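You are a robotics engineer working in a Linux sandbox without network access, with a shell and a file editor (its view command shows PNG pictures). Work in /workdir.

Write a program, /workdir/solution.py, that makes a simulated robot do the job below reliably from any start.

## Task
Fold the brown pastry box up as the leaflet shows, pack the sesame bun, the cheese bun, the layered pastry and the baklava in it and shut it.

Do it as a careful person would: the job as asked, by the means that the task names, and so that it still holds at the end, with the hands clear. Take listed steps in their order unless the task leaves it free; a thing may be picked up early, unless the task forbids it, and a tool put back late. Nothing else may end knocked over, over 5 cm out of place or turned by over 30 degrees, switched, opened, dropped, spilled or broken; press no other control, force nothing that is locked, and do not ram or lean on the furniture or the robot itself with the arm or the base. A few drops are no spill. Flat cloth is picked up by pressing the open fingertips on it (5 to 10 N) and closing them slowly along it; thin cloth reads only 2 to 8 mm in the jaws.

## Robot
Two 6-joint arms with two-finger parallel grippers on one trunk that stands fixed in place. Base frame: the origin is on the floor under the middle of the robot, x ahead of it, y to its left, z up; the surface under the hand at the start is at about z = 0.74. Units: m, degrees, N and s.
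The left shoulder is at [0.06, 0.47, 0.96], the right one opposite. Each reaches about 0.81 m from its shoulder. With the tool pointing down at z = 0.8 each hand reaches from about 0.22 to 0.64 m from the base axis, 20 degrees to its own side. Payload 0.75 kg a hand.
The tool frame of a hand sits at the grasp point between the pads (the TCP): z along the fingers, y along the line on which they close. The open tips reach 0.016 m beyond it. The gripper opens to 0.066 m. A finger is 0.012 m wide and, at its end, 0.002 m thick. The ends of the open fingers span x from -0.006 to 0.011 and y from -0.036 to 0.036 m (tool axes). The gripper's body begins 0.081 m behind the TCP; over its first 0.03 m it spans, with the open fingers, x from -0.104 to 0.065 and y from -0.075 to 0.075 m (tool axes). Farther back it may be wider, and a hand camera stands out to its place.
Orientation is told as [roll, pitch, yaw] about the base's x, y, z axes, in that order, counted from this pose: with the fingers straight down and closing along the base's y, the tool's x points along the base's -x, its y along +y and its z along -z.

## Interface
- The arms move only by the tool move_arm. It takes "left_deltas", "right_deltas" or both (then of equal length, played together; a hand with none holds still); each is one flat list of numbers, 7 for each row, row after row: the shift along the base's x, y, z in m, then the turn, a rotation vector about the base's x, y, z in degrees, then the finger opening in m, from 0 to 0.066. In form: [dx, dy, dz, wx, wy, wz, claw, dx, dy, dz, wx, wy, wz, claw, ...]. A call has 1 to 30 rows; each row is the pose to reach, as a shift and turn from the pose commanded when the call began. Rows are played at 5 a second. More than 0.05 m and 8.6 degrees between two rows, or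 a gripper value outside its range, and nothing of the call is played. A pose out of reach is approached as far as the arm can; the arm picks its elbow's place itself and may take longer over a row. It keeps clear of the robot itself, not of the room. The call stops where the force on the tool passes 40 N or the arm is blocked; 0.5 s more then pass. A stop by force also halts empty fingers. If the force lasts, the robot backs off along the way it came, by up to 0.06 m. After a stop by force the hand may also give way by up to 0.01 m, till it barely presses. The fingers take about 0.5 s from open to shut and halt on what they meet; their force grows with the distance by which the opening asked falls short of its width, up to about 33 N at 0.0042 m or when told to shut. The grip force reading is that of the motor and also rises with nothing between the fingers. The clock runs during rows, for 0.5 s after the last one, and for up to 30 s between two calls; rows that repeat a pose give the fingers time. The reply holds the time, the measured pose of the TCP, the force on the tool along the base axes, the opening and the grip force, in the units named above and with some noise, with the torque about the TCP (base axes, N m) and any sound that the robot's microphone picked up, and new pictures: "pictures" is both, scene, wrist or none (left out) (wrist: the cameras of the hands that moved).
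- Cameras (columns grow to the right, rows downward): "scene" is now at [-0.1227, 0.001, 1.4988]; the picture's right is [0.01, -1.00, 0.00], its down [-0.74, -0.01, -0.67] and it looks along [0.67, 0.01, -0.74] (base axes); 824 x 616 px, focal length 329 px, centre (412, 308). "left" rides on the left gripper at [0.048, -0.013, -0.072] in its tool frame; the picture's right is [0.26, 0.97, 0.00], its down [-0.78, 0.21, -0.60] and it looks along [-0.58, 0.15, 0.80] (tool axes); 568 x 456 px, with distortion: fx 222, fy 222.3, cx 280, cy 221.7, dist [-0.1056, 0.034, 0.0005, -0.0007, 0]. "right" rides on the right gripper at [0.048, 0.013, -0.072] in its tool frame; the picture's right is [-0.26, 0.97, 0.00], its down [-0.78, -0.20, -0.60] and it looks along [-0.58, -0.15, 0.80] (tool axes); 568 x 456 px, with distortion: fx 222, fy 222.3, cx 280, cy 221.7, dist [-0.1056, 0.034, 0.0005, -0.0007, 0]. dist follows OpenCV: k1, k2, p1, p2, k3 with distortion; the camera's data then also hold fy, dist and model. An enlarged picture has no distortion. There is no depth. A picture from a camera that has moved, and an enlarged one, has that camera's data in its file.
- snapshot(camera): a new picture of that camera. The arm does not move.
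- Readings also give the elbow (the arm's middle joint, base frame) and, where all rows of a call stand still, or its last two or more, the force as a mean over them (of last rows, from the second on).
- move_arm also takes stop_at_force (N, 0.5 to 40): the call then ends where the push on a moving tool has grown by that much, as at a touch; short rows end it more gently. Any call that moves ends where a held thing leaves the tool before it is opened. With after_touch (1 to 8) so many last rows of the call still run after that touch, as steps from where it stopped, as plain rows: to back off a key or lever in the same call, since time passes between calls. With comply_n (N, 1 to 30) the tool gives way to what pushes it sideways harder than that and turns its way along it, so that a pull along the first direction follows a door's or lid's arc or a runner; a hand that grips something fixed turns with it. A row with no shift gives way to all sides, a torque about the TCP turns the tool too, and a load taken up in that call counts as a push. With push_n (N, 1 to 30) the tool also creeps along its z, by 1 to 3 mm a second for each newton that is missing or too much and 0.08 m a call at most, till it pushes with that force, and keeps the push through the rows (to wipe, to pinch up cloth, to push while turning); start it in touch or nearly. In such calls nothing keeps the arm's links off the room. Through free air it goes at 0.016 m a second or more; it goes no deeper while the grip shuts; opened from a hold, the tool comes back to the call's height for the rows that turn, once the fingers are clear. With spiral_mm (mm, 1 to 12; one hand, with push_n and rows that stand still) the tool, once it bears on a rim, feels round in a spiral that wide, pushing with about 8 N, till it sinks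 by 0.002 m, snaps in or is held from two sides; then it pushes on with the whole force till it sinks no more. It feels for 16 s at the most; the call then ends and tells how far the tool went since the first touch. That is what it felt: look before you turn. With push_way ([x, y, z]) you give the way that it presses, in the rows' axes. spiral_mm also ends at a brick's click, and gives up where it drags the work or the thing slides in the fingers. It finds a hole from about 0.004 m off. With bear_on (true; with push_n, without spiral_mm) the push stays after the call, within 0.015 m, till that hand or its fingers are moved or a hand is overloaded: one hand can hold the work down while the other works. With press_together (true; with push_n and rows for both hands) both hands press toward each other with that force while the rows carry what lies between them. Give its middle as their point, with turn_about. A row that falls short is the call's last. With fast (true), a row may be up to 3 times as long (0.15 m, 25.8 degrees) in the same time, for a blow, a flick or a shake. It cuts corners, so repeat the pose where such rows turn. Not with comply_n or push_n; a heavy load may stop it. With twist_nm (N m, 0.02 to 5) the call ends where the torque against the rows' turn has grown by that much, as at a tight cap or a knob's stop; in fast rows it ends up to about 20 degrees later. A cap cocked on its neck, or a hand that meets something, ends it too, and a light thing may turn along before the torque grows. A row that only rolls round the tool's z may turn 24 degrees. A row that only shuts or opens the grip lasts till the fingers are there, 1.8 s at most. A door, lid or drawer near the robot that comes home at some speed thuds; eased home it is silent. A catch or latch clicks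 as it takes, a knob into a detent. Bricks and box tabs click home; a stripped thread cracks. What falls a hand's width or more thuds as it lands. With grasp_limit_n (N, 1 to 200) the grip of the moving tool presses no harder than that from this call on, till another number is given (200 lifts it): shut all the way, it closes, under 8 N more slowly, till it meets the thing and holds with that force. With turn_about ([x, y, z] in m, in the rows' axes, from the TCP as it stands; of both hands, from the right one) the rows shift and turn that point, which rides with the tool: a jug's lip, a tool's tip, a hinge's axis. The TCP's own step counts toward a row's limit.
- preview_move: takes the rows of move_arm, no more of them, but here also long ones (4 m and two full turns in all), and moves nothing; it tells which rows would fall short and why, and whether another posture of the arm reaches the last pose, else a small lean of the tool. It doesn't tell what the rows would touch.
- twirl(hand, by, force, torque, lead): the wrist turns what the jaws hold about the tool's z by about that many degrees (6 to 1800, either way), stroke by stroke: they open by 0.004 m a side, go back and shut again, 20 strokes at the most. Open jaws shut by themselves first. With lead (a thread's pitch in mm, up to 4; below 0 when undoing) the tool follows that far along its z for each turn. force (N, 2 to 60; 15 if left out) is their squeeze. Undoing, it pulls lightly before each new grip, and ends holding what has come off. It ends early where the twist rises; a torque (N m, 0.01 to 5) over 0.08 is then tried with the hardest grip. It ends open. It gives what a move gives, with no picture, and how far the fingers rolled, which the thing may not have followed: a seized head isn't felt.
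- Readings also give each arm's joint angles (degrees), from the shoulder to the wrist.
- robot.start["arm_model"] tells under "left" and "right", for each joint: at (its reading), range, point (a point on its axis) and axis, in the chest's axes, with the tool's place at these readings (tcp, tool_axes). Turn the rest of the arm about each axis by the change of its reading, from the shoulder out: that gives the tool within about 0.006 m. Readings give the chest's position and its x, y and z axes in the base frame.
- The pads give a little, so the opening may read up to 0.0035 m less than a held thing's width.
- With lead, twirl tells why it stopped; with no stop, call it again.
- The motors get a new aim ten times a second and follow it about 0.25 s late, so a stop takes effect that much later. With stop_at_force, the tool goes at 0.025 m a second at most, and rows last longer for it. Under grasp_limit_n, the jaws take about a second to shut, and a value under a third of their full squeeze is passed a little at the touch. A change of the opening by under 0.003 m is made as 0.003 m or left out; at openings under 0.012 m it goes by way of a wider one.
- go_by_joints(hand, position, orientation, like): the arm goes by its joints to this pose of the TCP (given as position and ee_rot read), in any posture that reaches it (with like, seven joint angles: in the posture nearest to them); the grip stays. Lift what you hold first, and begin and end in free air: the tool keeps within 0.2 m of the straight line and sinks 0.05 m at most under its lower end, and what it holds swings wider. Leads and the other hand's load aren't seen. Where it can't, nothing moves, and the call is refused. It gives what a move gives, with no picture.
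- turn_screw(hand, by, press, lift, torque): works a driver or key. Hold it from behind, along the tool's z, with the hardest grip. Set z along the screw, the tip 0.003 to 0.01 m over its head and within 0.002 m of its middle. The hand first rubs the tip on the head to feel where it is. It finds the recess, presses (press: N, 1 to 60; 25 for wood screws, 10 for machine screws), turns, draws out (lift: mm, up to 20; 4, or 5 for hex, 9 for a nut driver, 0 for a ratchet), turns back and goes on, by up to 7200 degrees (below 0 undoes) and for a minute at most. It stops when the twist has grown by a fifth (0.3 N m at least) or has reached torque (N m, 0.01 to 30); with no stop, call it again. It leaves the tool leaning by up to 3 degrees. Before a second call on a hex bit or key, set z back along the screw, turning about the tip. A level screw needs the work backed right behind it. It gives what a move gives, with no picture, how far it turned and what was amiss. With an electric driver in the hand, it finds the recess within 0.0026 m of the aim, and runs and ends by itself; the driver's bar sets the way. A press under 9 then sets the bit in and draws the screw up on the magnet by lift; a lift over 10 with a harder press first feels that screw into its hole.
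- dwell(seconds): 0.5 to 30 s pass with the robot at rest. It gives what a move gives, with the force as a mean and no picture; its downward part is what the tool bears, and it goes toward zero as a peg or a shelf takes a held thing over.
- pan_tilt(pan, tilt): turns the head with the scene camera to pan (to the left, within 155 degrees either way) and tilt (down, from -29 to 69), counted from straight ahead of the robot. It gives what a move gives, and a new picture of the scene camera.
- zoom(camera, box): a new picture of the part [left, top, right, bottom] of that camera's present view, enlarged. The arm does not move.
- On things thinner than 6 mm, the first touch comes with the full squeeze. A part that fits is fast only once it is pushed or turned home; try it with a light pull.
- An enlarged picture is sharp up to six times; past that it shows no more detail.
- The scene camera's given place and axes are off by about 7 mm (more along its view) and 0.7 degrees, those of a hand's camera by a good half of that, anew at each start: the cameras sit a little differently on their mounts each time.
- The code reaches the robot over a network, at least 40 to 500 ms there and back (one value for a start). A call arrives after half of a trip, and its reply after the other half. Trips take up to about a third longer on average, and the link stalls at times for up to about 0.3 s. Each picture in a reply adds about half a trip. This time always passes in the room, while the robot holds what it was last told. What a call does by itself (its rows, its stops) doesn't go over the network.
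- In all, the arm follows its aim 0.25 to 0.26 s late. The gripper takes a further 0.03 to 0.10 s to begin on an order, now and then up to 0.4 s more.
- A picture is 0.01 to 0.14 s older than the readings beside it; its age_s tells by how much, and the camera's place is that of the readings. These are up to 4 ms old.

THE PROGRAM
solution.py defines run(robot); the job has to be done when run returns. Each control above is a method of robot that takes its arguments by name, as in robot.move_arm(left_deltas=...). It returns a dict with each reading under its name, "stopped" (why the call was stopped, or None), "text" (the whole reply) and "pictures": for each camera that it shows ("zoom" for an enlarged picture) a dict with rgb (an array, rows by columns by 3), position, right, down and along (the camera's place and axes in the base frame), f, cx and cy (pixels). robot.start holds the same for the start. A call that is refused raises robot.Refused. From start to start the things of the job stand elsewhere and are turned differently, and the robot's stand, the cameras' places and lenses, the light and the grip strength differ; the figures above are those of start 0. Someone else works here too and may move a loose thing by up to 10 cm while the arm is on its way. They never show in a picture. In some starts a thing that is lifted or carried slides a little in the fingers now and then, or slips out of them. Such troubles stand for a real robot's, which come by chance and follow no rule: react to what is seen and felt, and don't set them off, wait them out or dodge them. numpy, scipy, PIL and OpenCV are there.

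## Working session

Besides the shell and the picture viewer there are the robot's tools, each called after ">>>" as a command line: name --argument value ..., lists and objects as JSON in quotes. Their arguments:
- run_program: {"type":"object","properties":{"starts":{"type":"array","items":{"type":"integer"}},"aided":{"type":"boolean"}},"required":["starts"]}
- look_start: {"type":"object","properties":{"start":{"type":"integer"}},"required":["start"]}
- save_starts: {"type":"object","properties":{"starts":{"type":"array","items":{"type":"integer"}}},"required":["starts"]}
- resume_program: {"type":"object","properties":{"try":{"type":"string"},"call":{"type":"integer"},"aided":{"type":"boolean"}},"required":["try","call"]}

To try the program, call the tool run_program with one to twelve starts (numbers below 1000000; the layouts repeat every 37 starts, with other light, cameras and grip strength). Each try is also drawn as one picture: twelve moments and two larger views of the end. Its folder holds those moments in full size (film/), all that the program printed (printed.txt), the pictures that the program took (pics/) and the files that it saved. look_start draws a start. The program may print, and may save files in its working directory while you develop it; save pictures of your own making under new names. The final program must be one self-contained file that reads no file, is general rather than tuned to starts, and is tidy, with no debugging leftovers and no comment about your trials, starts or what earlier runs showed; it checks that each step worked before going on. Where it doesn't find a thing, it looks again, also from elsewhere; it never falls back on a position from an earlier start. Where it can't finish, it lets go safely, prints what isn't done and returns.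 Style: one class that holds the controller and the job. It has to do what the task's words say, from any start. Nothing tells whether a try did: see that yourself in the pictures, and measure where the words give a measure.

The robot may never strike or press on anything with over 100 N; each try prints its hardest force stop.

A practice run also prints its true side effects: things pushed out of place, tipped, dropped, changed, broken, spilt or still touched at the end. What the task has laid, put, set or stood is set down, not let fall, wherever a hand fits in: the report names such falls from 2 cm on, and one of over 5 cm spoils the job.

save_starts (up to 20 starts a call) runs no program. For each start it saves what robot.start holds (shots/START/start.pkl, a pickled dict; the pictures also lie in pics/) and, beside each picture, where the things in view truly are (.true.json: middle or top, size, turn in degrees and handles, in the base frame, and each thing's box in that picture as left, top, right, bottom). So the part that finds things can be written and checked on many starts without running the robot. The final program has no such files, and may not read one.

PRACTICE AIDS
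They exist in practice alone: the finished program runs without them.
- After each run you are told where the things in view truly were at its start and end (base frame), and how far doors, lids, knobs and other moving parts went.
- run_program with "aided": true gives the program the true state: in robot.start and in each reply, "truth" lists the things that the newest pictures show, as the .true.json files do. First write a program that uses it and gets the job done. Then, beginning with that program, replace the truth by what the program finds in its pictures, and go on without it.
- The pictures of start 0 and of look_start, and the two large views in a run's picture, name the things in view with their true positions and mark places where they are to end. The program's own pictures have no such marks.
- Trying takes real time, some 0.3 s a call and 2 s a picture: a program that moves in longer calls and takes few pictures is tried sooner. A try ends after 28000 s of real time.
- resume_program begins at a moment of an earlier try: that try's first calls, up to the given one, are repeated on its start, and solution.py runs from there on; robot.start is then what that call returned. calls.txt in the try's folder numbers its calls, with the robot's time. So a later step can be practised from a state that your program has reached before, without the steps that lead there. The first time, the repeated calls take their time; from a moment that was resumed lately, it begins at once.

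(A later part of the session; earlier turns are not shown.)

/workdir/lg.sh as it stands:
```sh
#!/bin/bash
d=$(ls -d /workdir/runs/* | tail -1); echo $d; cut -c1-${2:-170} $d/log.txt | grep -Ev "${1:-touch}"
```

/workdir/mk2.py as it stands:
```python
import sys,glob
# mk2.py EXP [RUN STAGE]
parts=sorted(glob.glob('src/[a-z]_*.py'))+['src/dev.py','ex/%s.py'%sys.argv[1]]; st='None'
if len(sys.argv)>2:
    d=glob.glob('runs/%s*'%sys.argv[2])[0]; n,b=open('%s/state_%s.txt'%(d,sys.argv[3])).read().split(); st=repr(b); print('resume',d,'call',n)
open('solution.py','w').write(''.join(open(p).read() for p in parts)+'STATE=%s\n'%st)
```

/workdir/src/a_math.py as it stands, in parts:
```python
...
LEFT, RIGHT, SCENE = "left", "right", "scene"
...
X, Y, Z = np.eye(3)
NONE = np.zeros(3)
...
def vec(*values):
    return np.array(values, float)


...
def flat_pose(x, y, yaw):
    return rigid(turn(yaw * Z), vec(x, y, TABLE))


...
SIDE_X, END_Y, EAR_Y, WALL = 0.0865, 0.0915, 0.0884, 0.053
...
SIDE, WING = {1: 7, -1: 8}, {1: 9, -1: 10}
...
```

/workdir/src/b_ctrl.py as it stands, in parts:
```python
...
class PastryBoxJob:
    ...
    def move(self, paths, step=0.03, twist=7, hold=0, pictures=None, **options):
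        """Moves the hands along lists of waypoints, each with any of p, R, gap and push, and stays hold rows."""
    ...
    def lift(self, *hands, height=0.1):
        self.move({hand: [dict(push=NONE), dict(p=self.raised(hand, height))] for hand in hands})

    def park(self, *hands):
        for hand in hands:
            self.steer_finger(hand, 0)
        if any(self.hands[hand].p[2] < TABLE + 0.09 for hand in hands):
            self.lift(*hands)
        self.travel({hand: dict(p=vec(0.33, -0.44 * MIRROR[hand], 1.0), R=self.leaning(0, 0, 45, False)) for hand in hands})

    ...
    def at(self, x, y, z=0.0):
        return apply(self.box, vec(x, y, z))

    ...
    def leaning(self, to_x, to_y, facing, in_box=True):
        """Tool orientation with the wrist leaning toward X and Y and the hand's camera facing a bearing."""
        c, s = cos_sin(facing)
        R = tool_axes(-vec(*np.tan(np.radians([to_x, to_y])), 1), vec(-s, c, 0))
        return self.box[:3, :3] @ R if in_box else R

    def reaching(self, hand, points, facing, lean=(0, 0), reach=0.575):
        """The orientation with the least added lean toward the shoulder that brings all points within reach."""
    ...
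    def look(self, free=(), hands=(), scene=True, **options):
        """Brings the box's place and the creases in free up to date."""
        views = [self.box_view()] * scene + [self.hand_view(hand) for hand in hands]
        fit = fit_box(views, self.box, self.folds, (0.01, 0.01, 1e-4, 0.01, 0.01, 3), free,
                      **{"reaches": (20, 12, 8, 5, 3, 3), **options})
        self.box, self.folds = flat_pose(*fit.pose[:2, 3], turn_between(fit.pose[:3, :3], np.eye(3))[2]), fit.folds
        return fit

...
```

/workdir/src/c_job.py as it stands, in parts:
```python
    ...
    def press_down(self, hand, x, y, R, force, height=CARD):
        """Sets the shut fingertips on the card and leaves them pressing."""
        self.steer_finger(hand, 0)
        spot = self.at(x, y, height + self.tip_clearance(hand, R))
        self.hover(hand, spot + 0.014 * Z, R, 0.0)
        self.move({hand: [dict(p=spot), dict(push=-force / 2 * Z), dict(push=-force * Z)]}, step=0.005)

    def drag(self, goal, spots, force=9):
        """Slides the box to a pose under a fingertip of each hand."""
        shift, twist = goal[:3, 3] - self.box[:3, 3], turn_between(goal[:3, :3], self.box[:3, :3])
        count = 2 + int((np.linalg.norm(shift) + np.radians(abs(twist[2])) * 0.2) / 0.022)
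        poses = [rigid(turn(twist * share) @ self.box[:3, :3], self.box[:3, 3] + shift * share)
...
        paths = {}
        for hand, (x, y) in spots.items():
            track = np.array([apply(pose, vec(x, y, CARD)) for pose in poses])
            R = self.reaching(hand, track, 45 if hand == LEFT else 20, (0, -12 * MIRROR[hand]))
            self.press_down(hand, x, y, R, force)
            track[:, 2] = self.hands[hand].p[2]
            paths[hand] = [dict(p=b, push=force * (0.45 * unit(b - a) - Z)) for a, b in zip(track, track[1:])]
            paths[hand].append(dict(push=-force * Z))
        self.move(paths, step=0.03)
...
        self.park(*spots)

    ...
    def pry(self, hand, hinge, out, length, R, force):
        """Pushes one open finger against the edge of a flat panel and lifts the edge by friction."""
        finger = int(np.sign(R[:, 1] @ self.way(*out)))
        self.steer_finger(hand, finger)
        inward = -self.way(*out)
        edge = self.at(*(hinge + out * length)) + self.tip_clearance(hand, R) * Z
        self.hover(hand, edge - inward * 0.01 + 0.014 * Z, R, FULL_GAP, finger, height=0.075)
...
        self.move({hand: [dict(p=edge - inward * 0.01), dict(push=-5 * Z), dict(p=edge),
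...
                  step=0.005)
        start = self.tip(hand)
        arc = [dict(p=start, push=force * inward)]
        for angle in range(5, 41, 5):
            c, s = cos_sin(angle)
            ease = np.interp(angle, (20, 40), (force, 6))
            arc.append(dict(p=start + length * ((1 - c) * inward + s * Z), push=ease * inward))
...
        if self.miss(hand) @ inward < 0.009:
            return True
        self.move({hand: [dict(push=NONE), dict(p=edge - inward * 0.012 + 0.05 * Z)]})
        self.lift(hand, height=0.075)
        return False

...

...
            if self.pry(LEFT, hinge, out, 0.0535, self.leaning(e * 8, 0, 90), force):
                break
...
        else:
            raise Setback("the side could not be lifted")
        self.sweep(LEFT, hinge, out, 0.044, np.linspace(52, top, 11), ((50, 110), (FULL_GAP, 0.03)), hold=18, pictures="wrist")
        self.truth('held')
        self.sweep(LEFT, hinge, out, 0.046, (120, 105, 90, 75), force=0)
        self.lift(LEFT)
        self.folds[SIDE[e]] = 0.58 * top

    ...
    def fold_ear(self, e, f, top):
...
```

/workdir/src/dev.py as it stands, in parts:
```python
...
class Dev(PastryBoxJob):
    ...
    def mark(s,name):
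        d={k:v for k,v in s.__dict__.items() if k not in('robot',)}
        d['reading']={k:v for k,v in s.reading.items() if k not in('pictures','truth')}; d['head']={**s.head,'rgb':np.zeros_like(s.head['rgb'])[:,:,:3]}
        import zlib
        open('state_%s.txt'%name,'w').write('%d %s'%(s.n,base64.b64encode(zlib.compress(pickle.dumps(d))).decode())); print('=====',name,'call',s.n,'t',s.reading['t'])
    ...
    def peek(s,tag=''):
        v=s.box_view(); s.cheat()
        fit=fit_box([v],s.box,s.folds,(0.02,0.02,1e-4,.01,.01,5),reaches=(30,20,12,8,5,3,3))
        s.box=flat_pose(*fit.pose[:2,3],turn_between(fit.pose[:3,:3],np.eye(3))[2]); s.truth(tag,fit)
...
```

```bash
cd /workdir; ./lg.sh '^shot|hover|press_down' 190
```

```text
/workdir/runs/025_start7
[43] pry:753 l B [139.6  12.9   1.7] err [-0.4  2.9  1.4] F [17.4 -0.5  1.3] g 66.0 q [ 31  53  65   0  71 121]
[44] pry:761 l B [112.    0.4  32.8] err [-15.1 -12.5  -3.3] F [ 5.4 -4.3 -2. ] g 66.0 q [ 33  47  69   0  74 121]
[45] pry:764 l B [152.6  12.8  50.8] err [0.6 2.8 0.6] F [-4.9  3.   0.9] g 66.0 q [ 30  50  59  -1  79 121]
  > look:raise_side [48] true [0.386, 0.194, 0.741] 3.0 tilt 0 est-true [ 4.6 -6.3] 3.1 q 0.90 S+=0/5
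[51] pry:753 l B [139.1  11.7   1.6] err [-0.9  1.7  1.3] F [19.7  0.4  1. ] g 66.0 q [ 31  51  67   0  70 123]
[52] pry:761 l B [109.8  -3.   34. ] err [-16.8 -14.7  -1.9] F [ 5.6 -3.5 -2.6] g 66.0 q [ 33  46  72   1  72 124]
[53] pry:764 l B [152.7  10.7  52.7] err [0.7 0.7 2.4] F [-4.6  4.2  1.3] g 66.0 q [ 30  48  62   0  77 124]
  > look:raise_side [56] true [0.382, 0.196, 0.741] 5.0 tilt 0 est-true [ 4.5 -5.8] 4.9 q 0.88 S+=4/7
[59] pry:753 l B [137.5  12.5   2.2] err [-2.5  2.5  1.9] F [22.8  0.7  0.6] g 66.0 q [ 30  50  71   0  68 125]
[60] pry:761 l B [121.8  16.4  33. ] err [-3.3  3.9 -3.6] F [ 8.4  0.5 -4.2] g 66.0 q [ 31  44  75   0  70 126]
[61] sweep:777 l B [55.3 10.8 30.9] err [6.1 0.8 6.1] F [4.6 0.7 2.5] g 30.1 q [ 35  37  89   1  60 129]
  > held [61] true [0.377, 0.197, 0.741] 7.0 tilt 0 est-true [ 9.5 -6.8] 4.9  S+=135/7 E+f=-2/0 E+b=-2/0
[62] sweep:777 l B [99.4  9.  46.3] err [-0.4 -1.   0.7] F [-4.3  2.3  1.6] g 29.7 q [ 32  42  76   0  70 126]
  > far [65] true [0.377, 0.197, 0.741] 7.0 tilt 0 est-true [ 2.9 -1.4] 6.1 q 0.88 S+=77/77 E+f=-1/-1 E+b=-1/-1
STOPPED None ["left hand out of reach, approached as far as the arm can: row 3 (row 3: the arm would meet the robot's body; short by 0.006 m and 0.0 degrees)"]
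Traceback (most recent call last):
  File "solution.py", line 880, in run
    try: experiment(b)
         ~~~~~~~~~~^^^
  File "solution.py", line 887, in experiment
    b.raise_side(-1,138); b.park(LEFT); b.peek('near')
    ~~~~~~~~~~~~^^^^^^^^
  File "solution.py", line 782, in raise_side
    if self.pry(LEFT, hinge, out, 0.0535, self.leaning(e * 8, 0, 90), force):
       ~~~~~~~~^^^^^^^^^^^^^^^^^^^^^^^^^^^^^^^^^^^^^^^^^^^^^^^^^^^^^^^^^^^^^
  File "solution.py", line 752, in pry
    self.move({hand: dict(p=p)}, hold=1)
    ~~~~~~~~~^^^^^^^^^^^^^^^^^^^^^^^^^^^
  File "solution.py", line 846, in move
    try: return super().move(paths,**kw)
                ~~~~~~~~~~~~^^^^^^^^^^^^
  File "solution.py", line 510, in move
    raise Setback(f"the arm was stopped: {reply['stopped']}")
<run_path>.Setback: the arm was stopped: None
```

```bash
cd /workdir
python3 - <<'E'
s=open('/workdir/src/c_job.py').read()
s=s.replace('''        self.move({hand: [dict(p=edge - inward * 0.01), dict(push=-5 * Z), dict(p=edge),
                          dict(push=inward * force / 2 - 5 * Z), dict(push=inward * force - 4 * Z)]}, step=0.005)
''','''        holder = OTHER[hand]
        holding = self.hands[holder].push
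        self.move({hand: [dict(p=edge - inward * 0.01), dict(push=-5 * Z), dict(p=edge),
                          dict(push=inward * force / 2 - 5 * Z), dict(push=inward * force - 4 * Z)],
                   holder: [{}, {}, {}, dict(push=holding - inward * force / 4), dict(push=holding - inward * force / 2)]},
                  step=0.005)
''')
s=s.replace('''        self.move({hand: arc}, hold=1)
''','''        self.move({hand: arc, holder: [{}] * 6 + [dict(push=holding)]}, hold=1)
''')
s=s.replace('''    def raise_side(self, e, top=138):
        hinge, out = vec(e * SIDE_X, 0.01, 0), e * X
        for force in ((14, 16, 18, 18) if e > 0 else (9, 12, 15, 15)):''','''    def raise_side(self, e, y, top=136):
        hinge, out = vec(e * SIDE_X, y, 0), e * X
        for force in ((16, 18, 18, 18) if e > 0 else (9, 12, 15, 15)):''')
s=s.replace("self.look([SIDE[e]], hands=[LEFT], scene=False)","self.look([SIDE[e]], hands=[LEFT], scene=False, reaches=(12, 8, 5, 3, 3))")
s=s.replace("""        self.move(paths, step=0.03)
        self.box = goal""","""        self.move(paths, step=0.03)
        self.box = poses[round(count / 1.15)]""").replace("for share in np.linspace(0, 1, count + 1)]","for share in np.linspace(0, 1.15, count + 1)]")
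open('/workdir/src/c_job.py','w').write(s)
s=open('/workdir/src/a_math.py').read()
s=s.replace("MIRROR = {LEFT: -1, RIGHT: 1}\n","MIRROR, OTHER = {LEFT: -1, RIGHT: 1}, {LEFT: RIGHT, RIGHT: LEFT}\n")
open('/workdir/src/a_math.py','w').write(s)
E
cat > ex/c4.py <<'E'
SP={RIGHT:(0,-0.18),LEFT:(0,0.2)}
def experiment(b):
    b.drag(flat_pose(0.41,0.18,3),SP); b.peek()
    b.press_down(RIGHT,0.03,-0.075,b.reaching(RIGHT,[b.at(0.03,-0.075)],0,(-5,-35)),22)
    b.raise_side(-1,0.01); b.park(LEFT,RIGHT); b.peek('near')
    b.drag(flat_pose(0.36,0.17,0),SP); b.peek()
    b.press_down(RIGHT,-0.0,-0.04,b.reaching(RIGHT,[b.at(0.0,-0.04)],0,(0,-35)),22)
    b.raise_side(1,0.0); b.park(LEFT); b.peek('far')
    b.lift(RIGHT); b.mark('ears')
    b.press_down(RIGHT,0.0,-0.19,b.leaning(-5,-40,0),20); b.peek()
    for e,f,top in ((1,1,155),(-1,1,155),(1,-1,145),(-1,-1,145)):
        b.fold_ear(e,f,top); b.park(LEFT); b.peek('ear')
    b.park(RIGHT); b.peek(); b.mark('front')
E
python3 mk2.py c4 023 station
```

```text
resume runs/023_start7 call 37
```

>>> resume_program --try "runs/023_start7" --call 37 --aided true

```text
start 7: the program ran to its end; ended at 272 s after 68 calls; force stops 0; side effects: pastry box inner is still touched; picture: runs/026_start7/film.png
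truly, at the start (base frame, m): brown pastry box middle [0.502, 0.209, 0.741], turned 5.0 degrees; sesame bun middle [0.556, -0.139, 0.759], turned 137.0 degrees; brown pastry box inside top [0.502, 0.211, 0.743], turned 5.0 degrees; cheese bun middle [0.425, -0.159, 0.759], turned 137.0 degrees; layered pastry middle [0.496, -0.083, 0.757], turned 137.0 degrees; baklava middle [0.484, -0.215, 0.756], turned 137.0 degrees; brown pastry box left front ear middle [0.401, 0.082, 0.741], turned to -0.0 degrees (shut 90.0, open 0.0); brown pastry box left side middle [0.39, 0.199, 0.741], turned to 0.0 degrees (shut 90.0, open 0.0); brown pastry box front wall middle [0.514, 0.092, 0.741], turned to -0.0 degrees (shut 90.0, open 0.0); brown pastry box wall top middle [0.517, 0.062, 0.741], turned to -0.0 degrees (shut 90.0, open 0.0); brown pastry box inner wall middle [0.519, 0.033, 0.741], turned to -0.0 degrees (shut 90.0, open 0.0); brown pastry box left back ear middle [0.379, 0.316, 0.741], turned to 0.0 degrees (shut 90.0, open 0.0); pastry pan middle [0.49, -0.149, 0.744], turned 137.0 degrees; brown pastry box back wall middle [0.491, 0.327, 0.741], turned to -0.0 degrees (shut 90.0, open 0.0); brown pastry box right front ear middle [0.626, 0.103, 0.741], turned to -0.0 degrees (shut 90.0, open 0.0); brown pastry box right side middle [0.615, 0.22, 0.741], turned to 0.0 degrees (shut 90.0, open 0.0)
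truly, at the end (base frame, m): brown pastry box middle [0.361, 0.175, 0.742], turned 1.0 degrees; sesame bun middle [0.556, -0.139, 0.759], turned 137.0 degrees; brown pastry box inside top [0.361, 0.176, 0.743], turned 1.0 degrees; cheese bun middle [0.425, -0.159, 0.759], turned 137.0 degrees; layered pastry middle [0.496, -0.083, 0.757], turned 137.0 degrees; brown pastry box inner wall middle [0.364, -0.003, 0.741], turned to 0.1 degrees (shut 90.0, open 0.0); brown pastry box wall top middle [0.364, 0.027, 0.741], turned to -0.1 degrees (shut 90.0, open 0.0); brown pastry box left back ear middle [0.266, 0.291, 0.767], turned to 0.0 degrees (shut 90.0, open 0.0); brown pastry box front wall middle [0.363, 0.056, 0.742], turned to 0.0 degrees (shut 90.0, open 0.0); brown pastry box right front ear middle [0.457, 0.059, 0.767], turned to 0.0 degrees (shut 90.0, open 0.0); brown pastry box left front ear middle [0.27, 0.056, 0.767], turned to 0.0 degrees (shut 90.0, open 0.0); brown pastry box left lid wing middle [0.255, 0.408, 0.742], turned to 0.1 degrees (shut 90.0, open 0.0); brown pastry box back wall middle [0.36, 0.293, 0.742], turned to -0.2 degrees (shut 90.0, open 0.0); brown pastry box left side middle [0.268, 0.173, 0.767], turned to 74.2 degrees (shut 90.0, open 0.0); brown pastry box lid middle [0.358, 0.406, 0.742], turned to 0.1 degrees (shut 90.0, open 0.0); pastry pan middle [0.49, -0.149, 0.744], turned 137.0 degrees
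truly, parts that move: brown pastry box left front ear turns from 90 (shut) to 0 (open) degrees: -0 at the start, -0 to -0 on the way, 0 at the end; brown pastry box left side turns from 90 (shut) to 0 (open) degrees: 0 at the start, 0 to 131.9 on the way, 74.2 at the end; brown pastry box front wall turns from 90 (shut) to 0 (open) degrees: -0 at the start, -0 to 0.1 on the way, 0 at the end; brown pastry box wall top turns from 90 (shut) to 0 (open) degrees: -0 at the start, -0.1 to -0 on the way, -0.1 at the end; brown pastry box inner wall turns from 90 (shut) to 0 (open) degrees: -0 at the start, -0 to 0.2 on the way, 0.1 at the end; brown pastry box left back ear turns from 90 (shut) to 0 (open) degrees: 0 at the start, 0 to 0 on the way, 0 at the end; brown pastry box back wall turns from 90 (shut) to 0 (open) degrees: -0 at the start, -0.6 to -0 on the way, -0.2 at the end; brown pastry box right front ear turns from 90 (shut) to 0 (open) degrees: -0 at the start, -0 to -0 on the way, 0 at the end
```

```bash
cd /workdir; ./lg.sh '^shot|hover|press_down|drag|pry.* r B' 190
```

```text
/workdir/runs/026_start7
  >  [47] true [0.407, 0.187, 0.742] 2.0 tilt 0 est-true [ 2.9 -2.2] 1.5 q 0.99 
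[53] pry:755 l B [-137.5   10.7   -0.2] err [ 2.5  0.7 -0.4] F [-8.6  1.4  0.5] g 66.0 q [ 53  25 121 -17  31 157]
[54] pry:765 l B [-122.8   12.8   35.9] err [2.1 2.1 1.7] F [-7.3  2.4 -3.6] g 66.0 q [ 51  20 119 -15  37 153]
[55] sweep:781 l B [-54.9   6.6  36.1] err [ 1.  -3.4  2.9] F [-3.8  1.7  3.2] g 30.6 q [ 46  25 110 -13  39 145]
  > held [55] true [0.409, 0.187, 0.741] 1.0 tilt 0 est-true [ 0.9 -2.2] 1.5  S-=132/0
[56] sweep:781 l B [-99.1   7.8  49.2] err [ 0.8 -2.2  3.7] F [ 2.5 -2.8 -2.3] g 30.4 q [ 51  20 117 -14  39 151]
  > near [60] true [0.409, 0.187, 0.742] 1.0 tilt 0 est-true [ 3.1 -1.4] 0.6 q 0.90 S-=75/75
  >  [70] true [0.363, 0.173, 0.742] 0.0 tilt 0 est-true [ 2.5 -1.2] -0.4 q 0.91 S-=74/74
[76] pry:755 l B [141.2   2.2   1.6] err [1.2 2.2 1.4] F [20.2 -0.3  0.5] g 66.0 q [ 35  51  69   0  68 124]
[77] pry:765 l B [112.1 -10.   32.5] err [-16.5 -12.1  -3.5] F [ 4.3 -3.6 -1.8] g 66.0 q [ 38  45  73   1  71 125]
[78] pry:768 l B [152.7   2.1  50.4] err [0.7 2.1 0.1] F [-5.   3.2  0.5] g 66.0 q [ 34  48  64   0  76 124]
  > look:raise_side [81] true [0.361, 0.173, 0.741] 1.0 tilt 0 est-true [ 4.2 -1.5] 0.6 q 0.93 S+=8/7 S-=74/74
[84] pry:755 l B [138.2   1.    2.2] err [-1.8  1.   1.9] F [24.1 -2.9  0.7] g 66.0 q [ 35  50  70   1  68 125]
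[85] pry:765 l B [120.1   0.6  34.9] err [-5.6 -0.4 -1.6] F [ 9.9 -1.6 -3.2] g 66.0 q [ 36  44  74   1  70 127]
[86] sweep:781 l B [57.7  0.6 36.5] err [1.9 0.6 3.4] F [ 6.  -0.9 -0.2] g 30.6 q [ 39  37  87   1  62 129]
  > held [86] true [0.361, 0.174, 0.741] 1.0 tilt 0 est-true [ 4.2 -2.5] 0.6  S+=133/7 S-=74/74
[87] sweep:781 l B [98.3 -1.3 45.5] err [-1.6 -1.3 -0. ] F [-4.   3.7  1.1] g 30.1 q [ 37  43  76   1  69 127]
  > far [90] true [0.361, 0.174, 0.741] 1.0 tilt 0 est-true [ 2.5 -1.8] 0.1 q 0.92 S+=75/75 S-=74/74
===== ears call 91 t 232.2
  >  [95] true [0.361, 0.175, 0.742] 1.0 tilt 0 est-true [ 2.7 -1.8] 0.1 q 0.89 S+=75/75 S-=74/74
[98] fold_ear:809 l B [ 94.8 124.8  31.5] err [ 0.1 -0.2 -0.4] F [0.4 0.2 1.4] g 4.4 q [ 22  41  84   1  70 -69]
  > fork [98] true [0.361, 0.175, 0.742] 1.0 tilt 0 est-true [ 2.7 -1.8] 0.1  S+=75/75 S-=74?/74
[100] fold_ear:815 l B [73.8 55.4 33.5] err [ 0.5  0.2 -0.5] F [-3.1  1.5  0.2] g 5.1 q [33 35 92 -2 57 98]
  > held [100] true [0.361, 0.175, 0.742] 1.0 tilt 0 est-true [ 2.7 -1.8] 0.1  S+=79/75 S-=74/74 E+b=149/0
[101] fold_ear:818 l B [54.2 84.4 97.5] err [ 1.9 -1.   2. ] F [ 0.4 -0.7 -2.9] g 20.2 q [31 24 98 -2 62 36]
  > ear [103] true [0.361, 0.175, 0.742] 1.0 tilt 0 est-true [ 2.7 -1.7] 0.1 q 0.90 S+=74/74 S-=74/74 E+b=85/85
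[105] fold_ear:809 l B [-108.4  126.5   66.1] err [-2.4  1.5 -4.2] F [ 0.5 -0.1  2.4] g 35.2 q [ 52  -2 148 -33  28 169]
Traceback (most recent call last):
  File "solution.py", line 884, in run
    try: experiment(b)
         ~~~~~~~~~~^^^
  File "solution.py", line 897, in experiment
    b.fold_ear(e,f,top); b.park(LEFT); b.peek('ear')
    ~~~~~~~~~~^^^^^^^^^
  File "solution.py", line 809, in fold_ear
    self.move({LEFT: [grip, dict(gap=0.005)]}, step=0.015, hold=2, pictures="wrist")
    ~~~~~~~~~^^^^^^^^^^^^^^^^^^^^^^^^^^^^^^^^^^^^^^^^^^^^^^^^^^^^^^^^^^^^^^^^^^^^^^^
  File "solution.py", line 850, in move
    try: return super().move(paths,**kw)
                ~~~~~~~~~~~~^^^^^^^^^^^^
  File "solution.py", line 488, in move
    planned = {hand: self.commands(hand, path) for hand, path in rows.items()}
                     ~~~~~~~~~~~~~^^^^^^^^^^^^
  File "solution.py", line 476, in commands
    raise Setback(f"the {hand} hand cannot go to {np.round(row['p'], 3)}")
<run_path>.Setback: the left hand cannot go to [0.3 0.3 0.8]
```

```bash
cd /workdir && ls && wc -l src/*.py ex/c4.py mk2.py && cat src/a_math.py
```

```text
an1.py
an2.py
cam.py
err007.pkl
ex
lg.sh
lib0.py
lib1.py
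m.png
mk.py
mk.sh
mk2.py
mont.py
pics
runs
shots
solution.py
src
st1.py
start0
summ.py
t1.py
t2.py
t3.py
t4.py
t5.py
t6.py
t7.py
vis.py
  377 src/a_math.py
  329 src/b_ctrl.py
  113 src/c_job.py
   66 src/dev.py
   13 ex/c4.py
    6 mk2.py
  904 total
"""Folds the pastry box as its leaflet shows, packs the four pastries and shuts the lid.

The hands and cameras are first calibrated on the flat blank. After that a hinged model of the box is
fitted to the pictures after every step, and all motions are laid out in the box's frame: origin in the
middle of its floor, Y toward the lid, X toward the far side wall. Units are m, N and degrees; only
joint angles are in radians.
"""
from types import SimpleNamespace

import cv2
import numpy as np
from scipy.optimize import least_squares
from scipy.spatial.transform import Rotation

LEFT, RIGHT, SCENE = "left", "right", "scene"
MIRROR, OTHER = {LEFT: -1, RIGHT: 1}, {LEFT: RIGHT, RIGHT: LEFT}
X, Y, Z = np.eye(3)
NONE = np.zeros(3)
TABLE = 0.74
PLATFORM_X, PLATFORM_Z = 0.18, 0.833      # front edge and top of the plate that carries the arms


# ---------------------------------------------------------------- geometry

def vec(*values):
    return np.array(values, float)


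def unit(v):
    return np.asarray(v, float) / np.linalg.norm(v)


def cos_sin(degrees):
    return np.cos(np.radians(degrees)), np.sin(np.radians(degrees))


def turn(rotvec):
    return Rotation.from_rotvec(rotvec, degrees=True).as_matrix()


def turn_between(to, start):
    return Rotation.from_matrix(to @ start.T).as_rotvec(degrees=True)


def about_y(a):
    return np.array([[np.cos(a), 0, np.sin(a)], [0, 1, 0], [-np.sin(a), 0, np.cos(a)]])


def about_z(a):
    return np.array([[np.cos(a), -np.sin(a), 0], [np.sin(a), np.cos(a), 0], [0, 0, 1]])


def tool_axes(along, closing):
    """Tool orientation with the fingers along one direction and closing as nearly as can be along another."""
    z = unit(along)
    y = unit(closing - z * (closing @ z))
    return np.column_stack([np.cross(y, z), y, z])


def rigid(R, p):
    T = np.eye(4)
    T[:3, :3], T[:3, 3] = R, p
    return T


def nudge(six):
    """Rigid motion given as a shift and a rotation vector."""
    return rigid(turn(six[3:]), six[:3])


def flat_pose(x, y, yaw):
    return rigid(turn(yaw * Z), vec(x, y, TABLE))


def apply(T, points):
    return points @ T[:3, :3].T + T[:3, 3]


# ---------------------------------------------------------------- arm model

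TOOL_DOWN = np.diag([-1.0, 1.0, -1.0])
UPPER_ARM, FOREARM, WRIST_TO_TCP = vec(0.06, 0, 0.3), 0.3, 0.1997
JOINT_RANGE = np.radians([[-175, 175], [-104, 70], [2, 178], [-175, 175], [-105, 126], [-175, 175]])
JOINT_FRICTION = np.radians([0.25, 0.6, 0.46, 0.14, 0.14, 0.33])    # lag behind the command
FRICTION_PER_SAG = vec(0, 0.18, 0, 0, 0, 0)                         # further lag under load
JOINT_SAG = np.radians([0, 2.95, 1.75, 5.5, 4.5, 0])                # per metre of the hand's lever
JOINT_STIFFNESS = vec(70, 250, 200, 60, 90, 10)                     # N m per radian
TIP_X, TIP_Z, TIP_HALF_WIDTH, TIP_THICKNESS = 0.003, 0.015, 0.005, 0.002
FULL_GAP = 0.066


def shoulder(hand):
    return vec(0.06, -0.47 * MIRROR[hand], 0.96)


def forward(hand, q):
    """TCP position and orientation at the given joint angles."""
    m = MIRROR[hand]
    waist = about_z(m * q[0])
    forearm = waist @ about_y(q[1] + q[2])
    R = forearm @ about_z(m * q[3]) @ about_y(q[4]) @ about_z(m * q[5])
    return shoulder(hand) + waist @ about_y(q[1]) @ UPPER_ARM + forearm[:, 2] * FOREARM + R[:, 2] * WRIST_TO_TCP, R


def inverse(hand, p, R, near=None):
    """Joint angles for a TCP pose, with the wrist as near as can be to a given posture; None if out of reach."""
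    m = MIRROR[hand]
    wrist = p - R[:, 2] * WRIST_TO_TCP - shoulder(hand)
    upper, kink = np.linalg.norm(UPPER_ARM), np.arctan2(UPPER_ARM[0], UPPER_ARM[2])
    if np.linalg.norm(wrist) > upper + FOREARM:
        return None
    waist = np.arctan2(wrist[1], wrist[0])
    elbow = np.arccos((wrist @ wrist - upper ** 2 - FOREARM ** 2) / (2 * upper * FOREARM))
    pitch = np.arctan2(np.hypot(*wrist[:2]), wrist[2])
    pitch -= np.arctan2(FOREARM * np.sin(elbow), upper + FOREARM * np.cos(elbow))
    M = (about_z(waist) @ about_y(pitch + elbow)).T @ R
    q = vec(m * waist, pitch - kink, elbow + kink, m * np.arctan2(M[1, 2], M[0, 2]),
            np.arccos(np.clip(M[2, 2], -1, 1)), m * np.arctan2(M[2, 1], -M[2, 0]))
    if near is None:
        return q
    flipped = q + [0, 0, 0, np.pi, -2 * q[4], np.pi]
    options = [near + (c - near + np.pi) % (2 * np.pi) - np.pi for c in (q, flipped)]
    return min(options, key=lambda c: np.abs(c - near).sum())


def jacobian(hand, q, point):
    """Velocity of a point of the tool for each joint."""
    m = MIRROR[hand]
    waist = about_z(m * q[0])
    forearm = waist @ about_y(q[1] + q[2])
    p, R = forward(hand, q)
    base, wrist = shoulder(hand), p - R[:, 2] * WRIST_TO_TCP
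    axes = [m * Z, waist[:, 1], waist[:, 1], m * forearm[:, 2], (forearm @ about_z(m * q[3]))[:, 1], m * R[:, 2]]
    pivots = [base, base, wrist - forearm[:, 2] * FOREARM, wrist, wrist, wrist]
    return np.cross(axes, p + R @ point - np.array(pivots)).T


def sag(hand, q):
    return -JOINT_SAG * jacobian(hand, q, vec(-0.01, 0, -0.12))[2]


# ---------------------------------------------------------------- box model

CARD = 0.003
SIDE_X, END_Y, EAR_Y, WALL = 0.0865, 0.0915, 0.0884, 0.053
LID_X, LID_START, LID_END = 0.083, 0.1445, 0.319
(FLOOR, FRONT, TOP, INNER, BACK, LID, FLAP), PANEL_COUNT = range(7), 15
SIDE, WING = {1: 7, -1: 8}, {1: 9, -1: 10}
EAR = {(1, -1): 11, (1, 1): 12, (-1, -1): 13, (-1, 1): 14}


def blank_panels():
    """For each panel: its parent, a point on its crease, the way it extends from there and its outline."""
    def mirrored(half):
        return half + [(-x, y) for x, y in half[::-1]]

    panels = {
        FLOOR: (None, (0, 0), (0, 0), mirrored([(SIDE_X, -END_Y), (SIDE_X, END_Y)])),
        FRONT: (FLOOR, (0, -END_Y), (0, -1), mirrored([(0.088, -END_Y), (0.088, -0.1445)])),
        TOP: (FRONT, (0, -0.1445), (0, -1), mirrored([(0.0845, -0.1445), (0.0845, -0.152)])),
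        INNER: (TOP, (0, -0.152), (0, -1), mirrored([(0.0845, -0.152), (0.0815, -0.2035), (0.065, -0.2035),
                                                    (0.0635, -0.2065), (0.0325, -0.2065), (0.031, -0.2035)])),
        BACK: (FLOOR, (0, END_Y), (0, 1), mirrored([(0.087, END_Y), (0.087, LID_START)])),
        LID: (BACK, (0, LID_START), (0, 1), mirrored([(LID_X, LID_START), (LID_X, LID_END)])),
        FLAP: (LID, (0, LID_END), (0, 1), mirrored([(0.0785, LID_END), (0.0665, 0.365)]))}
    side = [(SIDE_X, -EAR_Y), (0.14, -EAR_Y), (0.14, EAR_Y), (SIDE_X, EAR_Y)]
    wing = [(LID_X, 0.1513), (0.091, 0.153), (0.101, 0.16), (0.111, 0.17), (0.12, 0.184), (0.129, 0.201),
            (0.129, 0.2955), (LID_X, 0.313)]
    ear = [(0.0905, EAR_Y), (0.1385, EAR_Y), (0.1385, 0.129), (0.1295, 0.149), (0.0905, 0.149)]
    for e in (1, -1):
        panels[SIDE[e]] = (FLOOR, (e * SIDE_X, 0), (e, 0), [(e * x, y) for x, y in side])
        panels[WING[e]] = (LID, (e * LID_X, 0), (e, 0), [(e * x, y) for x, y in wing])
        for f in (1, -1):
            panels[EAR[e, f]] = (SIDE[e], (0, f * EAR_Y), (0, f), [(e * x, f * y) for x, y in ear])
    return [panels[i] for i in range(PANEL_COUNT)]


PANELS = blank_panels()
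SLOTS = [[(e * x, y) for x, y in ((0.03, -0.0872), (0.0665, -0.0872), (0.0665, -0.0832), (0.03, -0.0832))]
         for e in (1, -1)]
OUTLINES = [(i, panel[3]) for i, panel in enumerate(PANELS)] + [(-1, slot) for slot in SLOTS]
MAP_CORNER, MAP_SCALE = vec(-0.175, -0.25), 2000


def panel_map():
    labels = np.full((1300, 700), -1, np.int16)
    for i, outline in OUTLINES:
        corners = np.round((np.array(outline) - MAP_CORNER) * MAP_SCALE * 16 - 8).astype(np.int32)
        cv2.fillPoly(labels, [corners], i, shift=4)
    return labels


PANEL_MAP = panel_map()


def panel_at(xy):
    """The panel at points of the flat blank, -1 beside it."""
    cell = ((xy - MAP_CORNER) * MAP_SCALE).astype(int)
    return PANEL_MAP[np.clip(cell[..., 1], 0, 1299), np.clip(cell[..., 0], 0, 699)]


def edge_samples():
    """Points along all cuts and creases of the blank."""
    rows = []
    for i, outline in OUTLINES:
        i, outline = max(i, FLOOR), np.array(outline)
        for a, b in zip(outline, np.roll(outline, -1, 0)):
            count, along = int(np.linalg.norm(b - a) / 0.005), unit(b - a)
            for share in (np.arange(count) + 0.5) / max(count, 1):
                p, out = a + (b - a) * share, vec(along[1], -along[0])
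                out = out if panel_at(p - out * 0.001) == i else -out
                beyond = panel_at(p + out * 0.0007)
                if beyond < 0 or beyond == PANELS[i][0]:
                    rows.append((*p, *along, *out, i, beyond >= 0))
    rows = np.array(rows)
    return SimpleNamespace(at=rows[:, :2], along=rows[:, 2:4], out=rows[:, 4:6], panel=rows[:, 6].astype(int),
                           crease=rows[:, 7] > 0)


EDGES = edge_samples()


def panel_poses(pose, folds):
    """For each panel the motion that takes its place in the flat blank (mid-card) to its present one."""
    poses = [pose @ rigid(np.eye(3), Z * CARD / 2)]
    for (parent, crease, way, _), angle in zip(PANELS[1:], folds[1:]):
        crease, way, (c, s) = vec(*crease, 0), vec(*way, 0), cos_sin(angle)
        R = np.eye(3) + (c - 1) * (np.outer(way, way) + np.outer(Z, Z)) + s * (np.outer(Z, way) - np.outer(way, Z))
        poses.append(poses[parent] @ rigid(R, crease - R @ crease))
    return np.array(poses)


# ---------------------------------------------------------------- pictures

def make_view(picture):
    """A picture with its camera as the robot tells it, made ready for finding edges."""
    u, _, v = np.linalg.svd(np.array([picture["right"], picture["down"], picture["along"]], float).T)
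    told = rigid(u @ v, picture["position"])
    rgb = np.ascontiguousarray(picture["rgb"][..., :3])
    red, blue = rgb[..., 0].astype(int), rgb[..., 2].astype(int)
    robot = ((red < 50) | ((red - blue < 18) & (red < 130))).astype(np.uint8)
    robot = cv2.dilate(cv2.morphologyEx(robot, cv2.MORPH_OPEN, np.ones((7, 7), np.uint8)), np.ones((9, 9), np.uint8))
    lens = picture.get("dist")
    return SimpleNamespace(
        told=told, pose=told, rgb=rgb, hidden=robot.astype(np.float32),
        focal=vec(picture["f"], picture.get("fy") or picture["f"]), centre=vec(picture["cx"], picture["cy"]) - 0.5,
        lens=np.zeros(5) if lens is None else np.array(lens, float),
        log=np.log(cv2.GaussianBlur(rgb.astype(np.float32), (0, 0), 0.8) + 12))


def project(view, points):
    d = (points - view.pose[:3, 3]) @ view.pose[:3, :3]
    depth = np.maximum(d[..., 2], 1e-3)
    x, y = d[..., 0] / depth, d[..., 1] / depth
    r = np.minimum(x * x + y * y, 4.0)
    k1, k2, p1, p2, k3 = view.lens
    radial = 1 + r * (k1 + r * (k2 + r * k3))
    bent = [x * radial + 2 * p1 * x * y + p2 * (r + 2 * x * x), y * radial + p1 * (r + 2 * y * y) + 2 * p2 * x * y]
    return np.stack(bent, -1) * view.focal + view.centre


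def sample(image, pixels, outside=0):
    pixels = pixels.astype(np.float32)
    return cv2.remap(image, pixels[..., 0], pixels[..., 1], cv2.INTER_LINEAR,
                     borderMode=cv2.BORDER_CONSTANT, borderValue=outside)


def edge_points(view, poses):
    """Both corners of each card edge as the view shows them, and the edge's direction."""
    T = poses[EDGES.panel]
    at, along, out = (np.einsum("nij,nj->ni", T[:, :3, :2], a) for a in (EDGES.at, EDGES.along, EDGES.out))
    at = at + T[:, :3, 3]
    to_eye = view.pose[:3, 3] - at
    face = T[:, :3, 2] * np.sign((T[:, :3, 2] * to_eye).sum(1))[:, None] * CARD / 2
    return at + face, np.where(((out * to_eye).sum(1) > 0)[:, None], at - face, at + face), along


def in_sight(view, poses, points):
    """Which edge points lie before the camera with no other panel in between."""
    eye = view.pose[:3, 3]
    seen = (points - eye) @ view.pose[:3, 2] > 0.02
    for i, T in enumerate(poses):
        a, b = (points - T[:3, 3]) @ T[:3, :3], (eye - T[:3, 3]) @ T[:3, :3]
        share = a[:, 2] / (a[:, 2] - b[2] + 1e-12)
        crossing = a[:, :2] + (b[:2] - a[:, :2]) * np.clip(share, 0, 1)[:, None]
        seen &= ~((EDGES.panel != i) & (share > 0) & (share < 1) & (np.abs(a[:, 2]) > 0.002) & (panel_at(crossing) == i))
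    return seen


def edge_contrast(view, pose, folds, reach):
    """Contrast of the picture at each pixel offset across each visible edge point of the model."""
    poses = panel_poses(pose, folds)
    near, far, along = edge_points(view, poses)
    a, b = project(view, near), project(view, far)
    use = in_sight(view, poses, near) & (~EDGES.crease | (np.abs(folds[EDGES.panel]) > 25))
    index = np.flatnonzero(use & (sample(view.hidden, a[None], 1)[0] < 0.01))
    a, b = a[index], b[index]
    if not len(index):
        return index, a, a, np.zeros((0, 2 * reach + 1))
    tangent = project(view, near[index] + along[index] * 0.002) - a
    length = np.linalg.norm(tangent, axis=1, keepdims=True) + 1e-9
    normal = tangent[:, ::-1] * (1, -1) / length
    tangent *= np.minimum(1, 4 / length)
    contrast = 0
    for corner in (a, b):
        pixels = corner[:, None] + normal[:, None] * np.arange(-reach - 1, reach + 2.0)[:, None]
        strip = np.mean([sample(view.log, pixels + tangent[:, None] * k) for k in (-1, -0.5, 0, 0.5, 1)], 0)
        step = strip[:, 2:] - strip[:, :-2]
        grey = step.mean(2)
        strength = np.sqrt(grey ** 2 + 4 * ((step - grey[..., None]) ** 2).sum(2))
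        contrast = contrast + np.where(sample(view.hidden, pixels, 1)[:, 1:-1] > 0.01, 0, strength) / 2
    return index, a, normal, contrast


def fit_box(views, pose, folds, spread, free=(), fold_spread=20, reaches=(12, 8, 5, 3, 3)):
    """Draws the model onto the edges in the pictures by moving the box and turning the creases in free."""
    free = list(free)
    prior = np.r_[spread, [fold_spread] * len(free)] ** -2.0
    x, information = np.zeros(len(prior)), np.diag(prior)
    hit, panel = np.zeros(0), np.zeros(0, int)

    def state(x):
        turned = folds.copy()
        turned[free] += x[6:]
        return rigid(turn(x[3:6]) @ pose[:3, :3], pose[:3, 3] + x[:3]), turned

    steps = np.r_[[1e-4] * 3, [0.02] * 3, [0.1] * len(free)]
    for reach in reaches:
        varied = [panel_poses(*state(x + step)) for step in np.diag(steps)]
        offsets, found = np.arange(-reach, reach + 1.0), []
        for view in views:
            index, a, normal, contrast = edge_contrast(view, *state(x), reach)
            merit = np.minimum(contrast, 0.3) * np.exp(-0.6 * (offsets / reach) ** 2) + contrast * 1e-3
            best = np.clip(merit.argmax(1), 1, 2 * reach - 1)
            before, peak, after = (contrast[np.arange(len(index)), best + k] for k in (-1, 0, 1))
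            miss = offsets[best] + np.clip((before - after) / np.minimum(before - 2 * peak + after, -1e-6) / 2, -0.5, 0.5)
            slopes = [((project(view, edge_points(view, p)[0][index]) - a) * normal).sum(1) for p in varied]
            found.append((np.array(slopes).T / steps, miss, np.clip((peak - 0.025) / 0.08, 0, 1), EDGES.panel[index]))
        J, miss, trust, panel = (np.concatenate(column) for column in zip(*found))
        change = np.zeros(len(x))
        for slack in (reach, reach / 2, reach / 3, reach / 3):
            weight = 0.25 * trust / (1 + ((miss - J @ change) / max(slack, 1)) ** 2) ** 2
            information = J.T @ (J * weight[:, None]) + np.diag(prior)
            change = np.linalg.solve(information, J.T @ (weight * miss) - prior * x)
        x = x + change
        hit = trust * (np.abs(miss - J @ change) < 1.5)
    fitted_pose, fitted_folds = state(x)
    return SimpleNamespace(pose=fitted_pose, folds=fitted_folds, covariance=np.linalg.inv(information),
                           hits=hit.sum(), quality=hit.sum() / max(len(hit), 20),
                           panel_hits=np.bincount(panel, hit, PANEL_COUNT),
                           panel_points=np.bincount(panel, minlength=PANEL_COUNT))


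def top_view(view, image, xs, ys, height=0.0):
    """The image as seen from straight above, rows along x and columns along y."""
    x, y = np.meshgrid(xs, ys, indexing="ij")
    return sample(image, project(view, np.stack([x, y, np.full(x.shape, TABLE + height)], -1)))


def blank_candidates(view):
    """Places and turns at which the flat blank's shape best covers what is yellower than the table."""
    cell = 0.004
    xs, ys = np.arange(-0.2, 1.2, cell), np.arange(-0.8, 1.0, cell)
    red, green, blue = np.moveaxis(top_view(view, cv2.blur(view.rgb, (3, 3)), xs, ys).astype(np.float32) + 1, -1, 0)
    unseen = (top_view(view, 1 - view.hidden, xs, ys) < 0.5) | (xs < PLATFORM_X + 0.05)[:, None]
    warm = ~unseen & (blue < 0.8 * red)
    hue = (green - blue) / np.maximum(red - blue, 1)
    yellow = np.where(warm, np.clip((hue - np.median(hue[warm])) / 0.15, -0.5, 1), np.where(unseen, 0.1, -0.5))
    u, v = np.meshgrid(*[np.arange(-100, 101) * cell] * 2, indexing="ij")
    found = []
    for yaw in range(-90, 91, 3):
        inside = (panel_at(np.stack([u, v], -1) @ turn(yaw * Z)[:2, :2]) >= 0).astype(np.float32)
        rim = cv2.dilate(inside, np.ones((13, 13), np.uint8)) - inside
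        score = cv2.matchTemplate(yellow.astype(np.float32), inside - rim, cv2.TM_CCORR)
        i, j = np.unravel_index(score.argmax(), score.shape)
        found.append((score[i, j], xs[i + 100], ys[j + 100], yaw))
    return [flat_pose(*place) for _, *place in sorted(found, reverse=True)[:4]]
```

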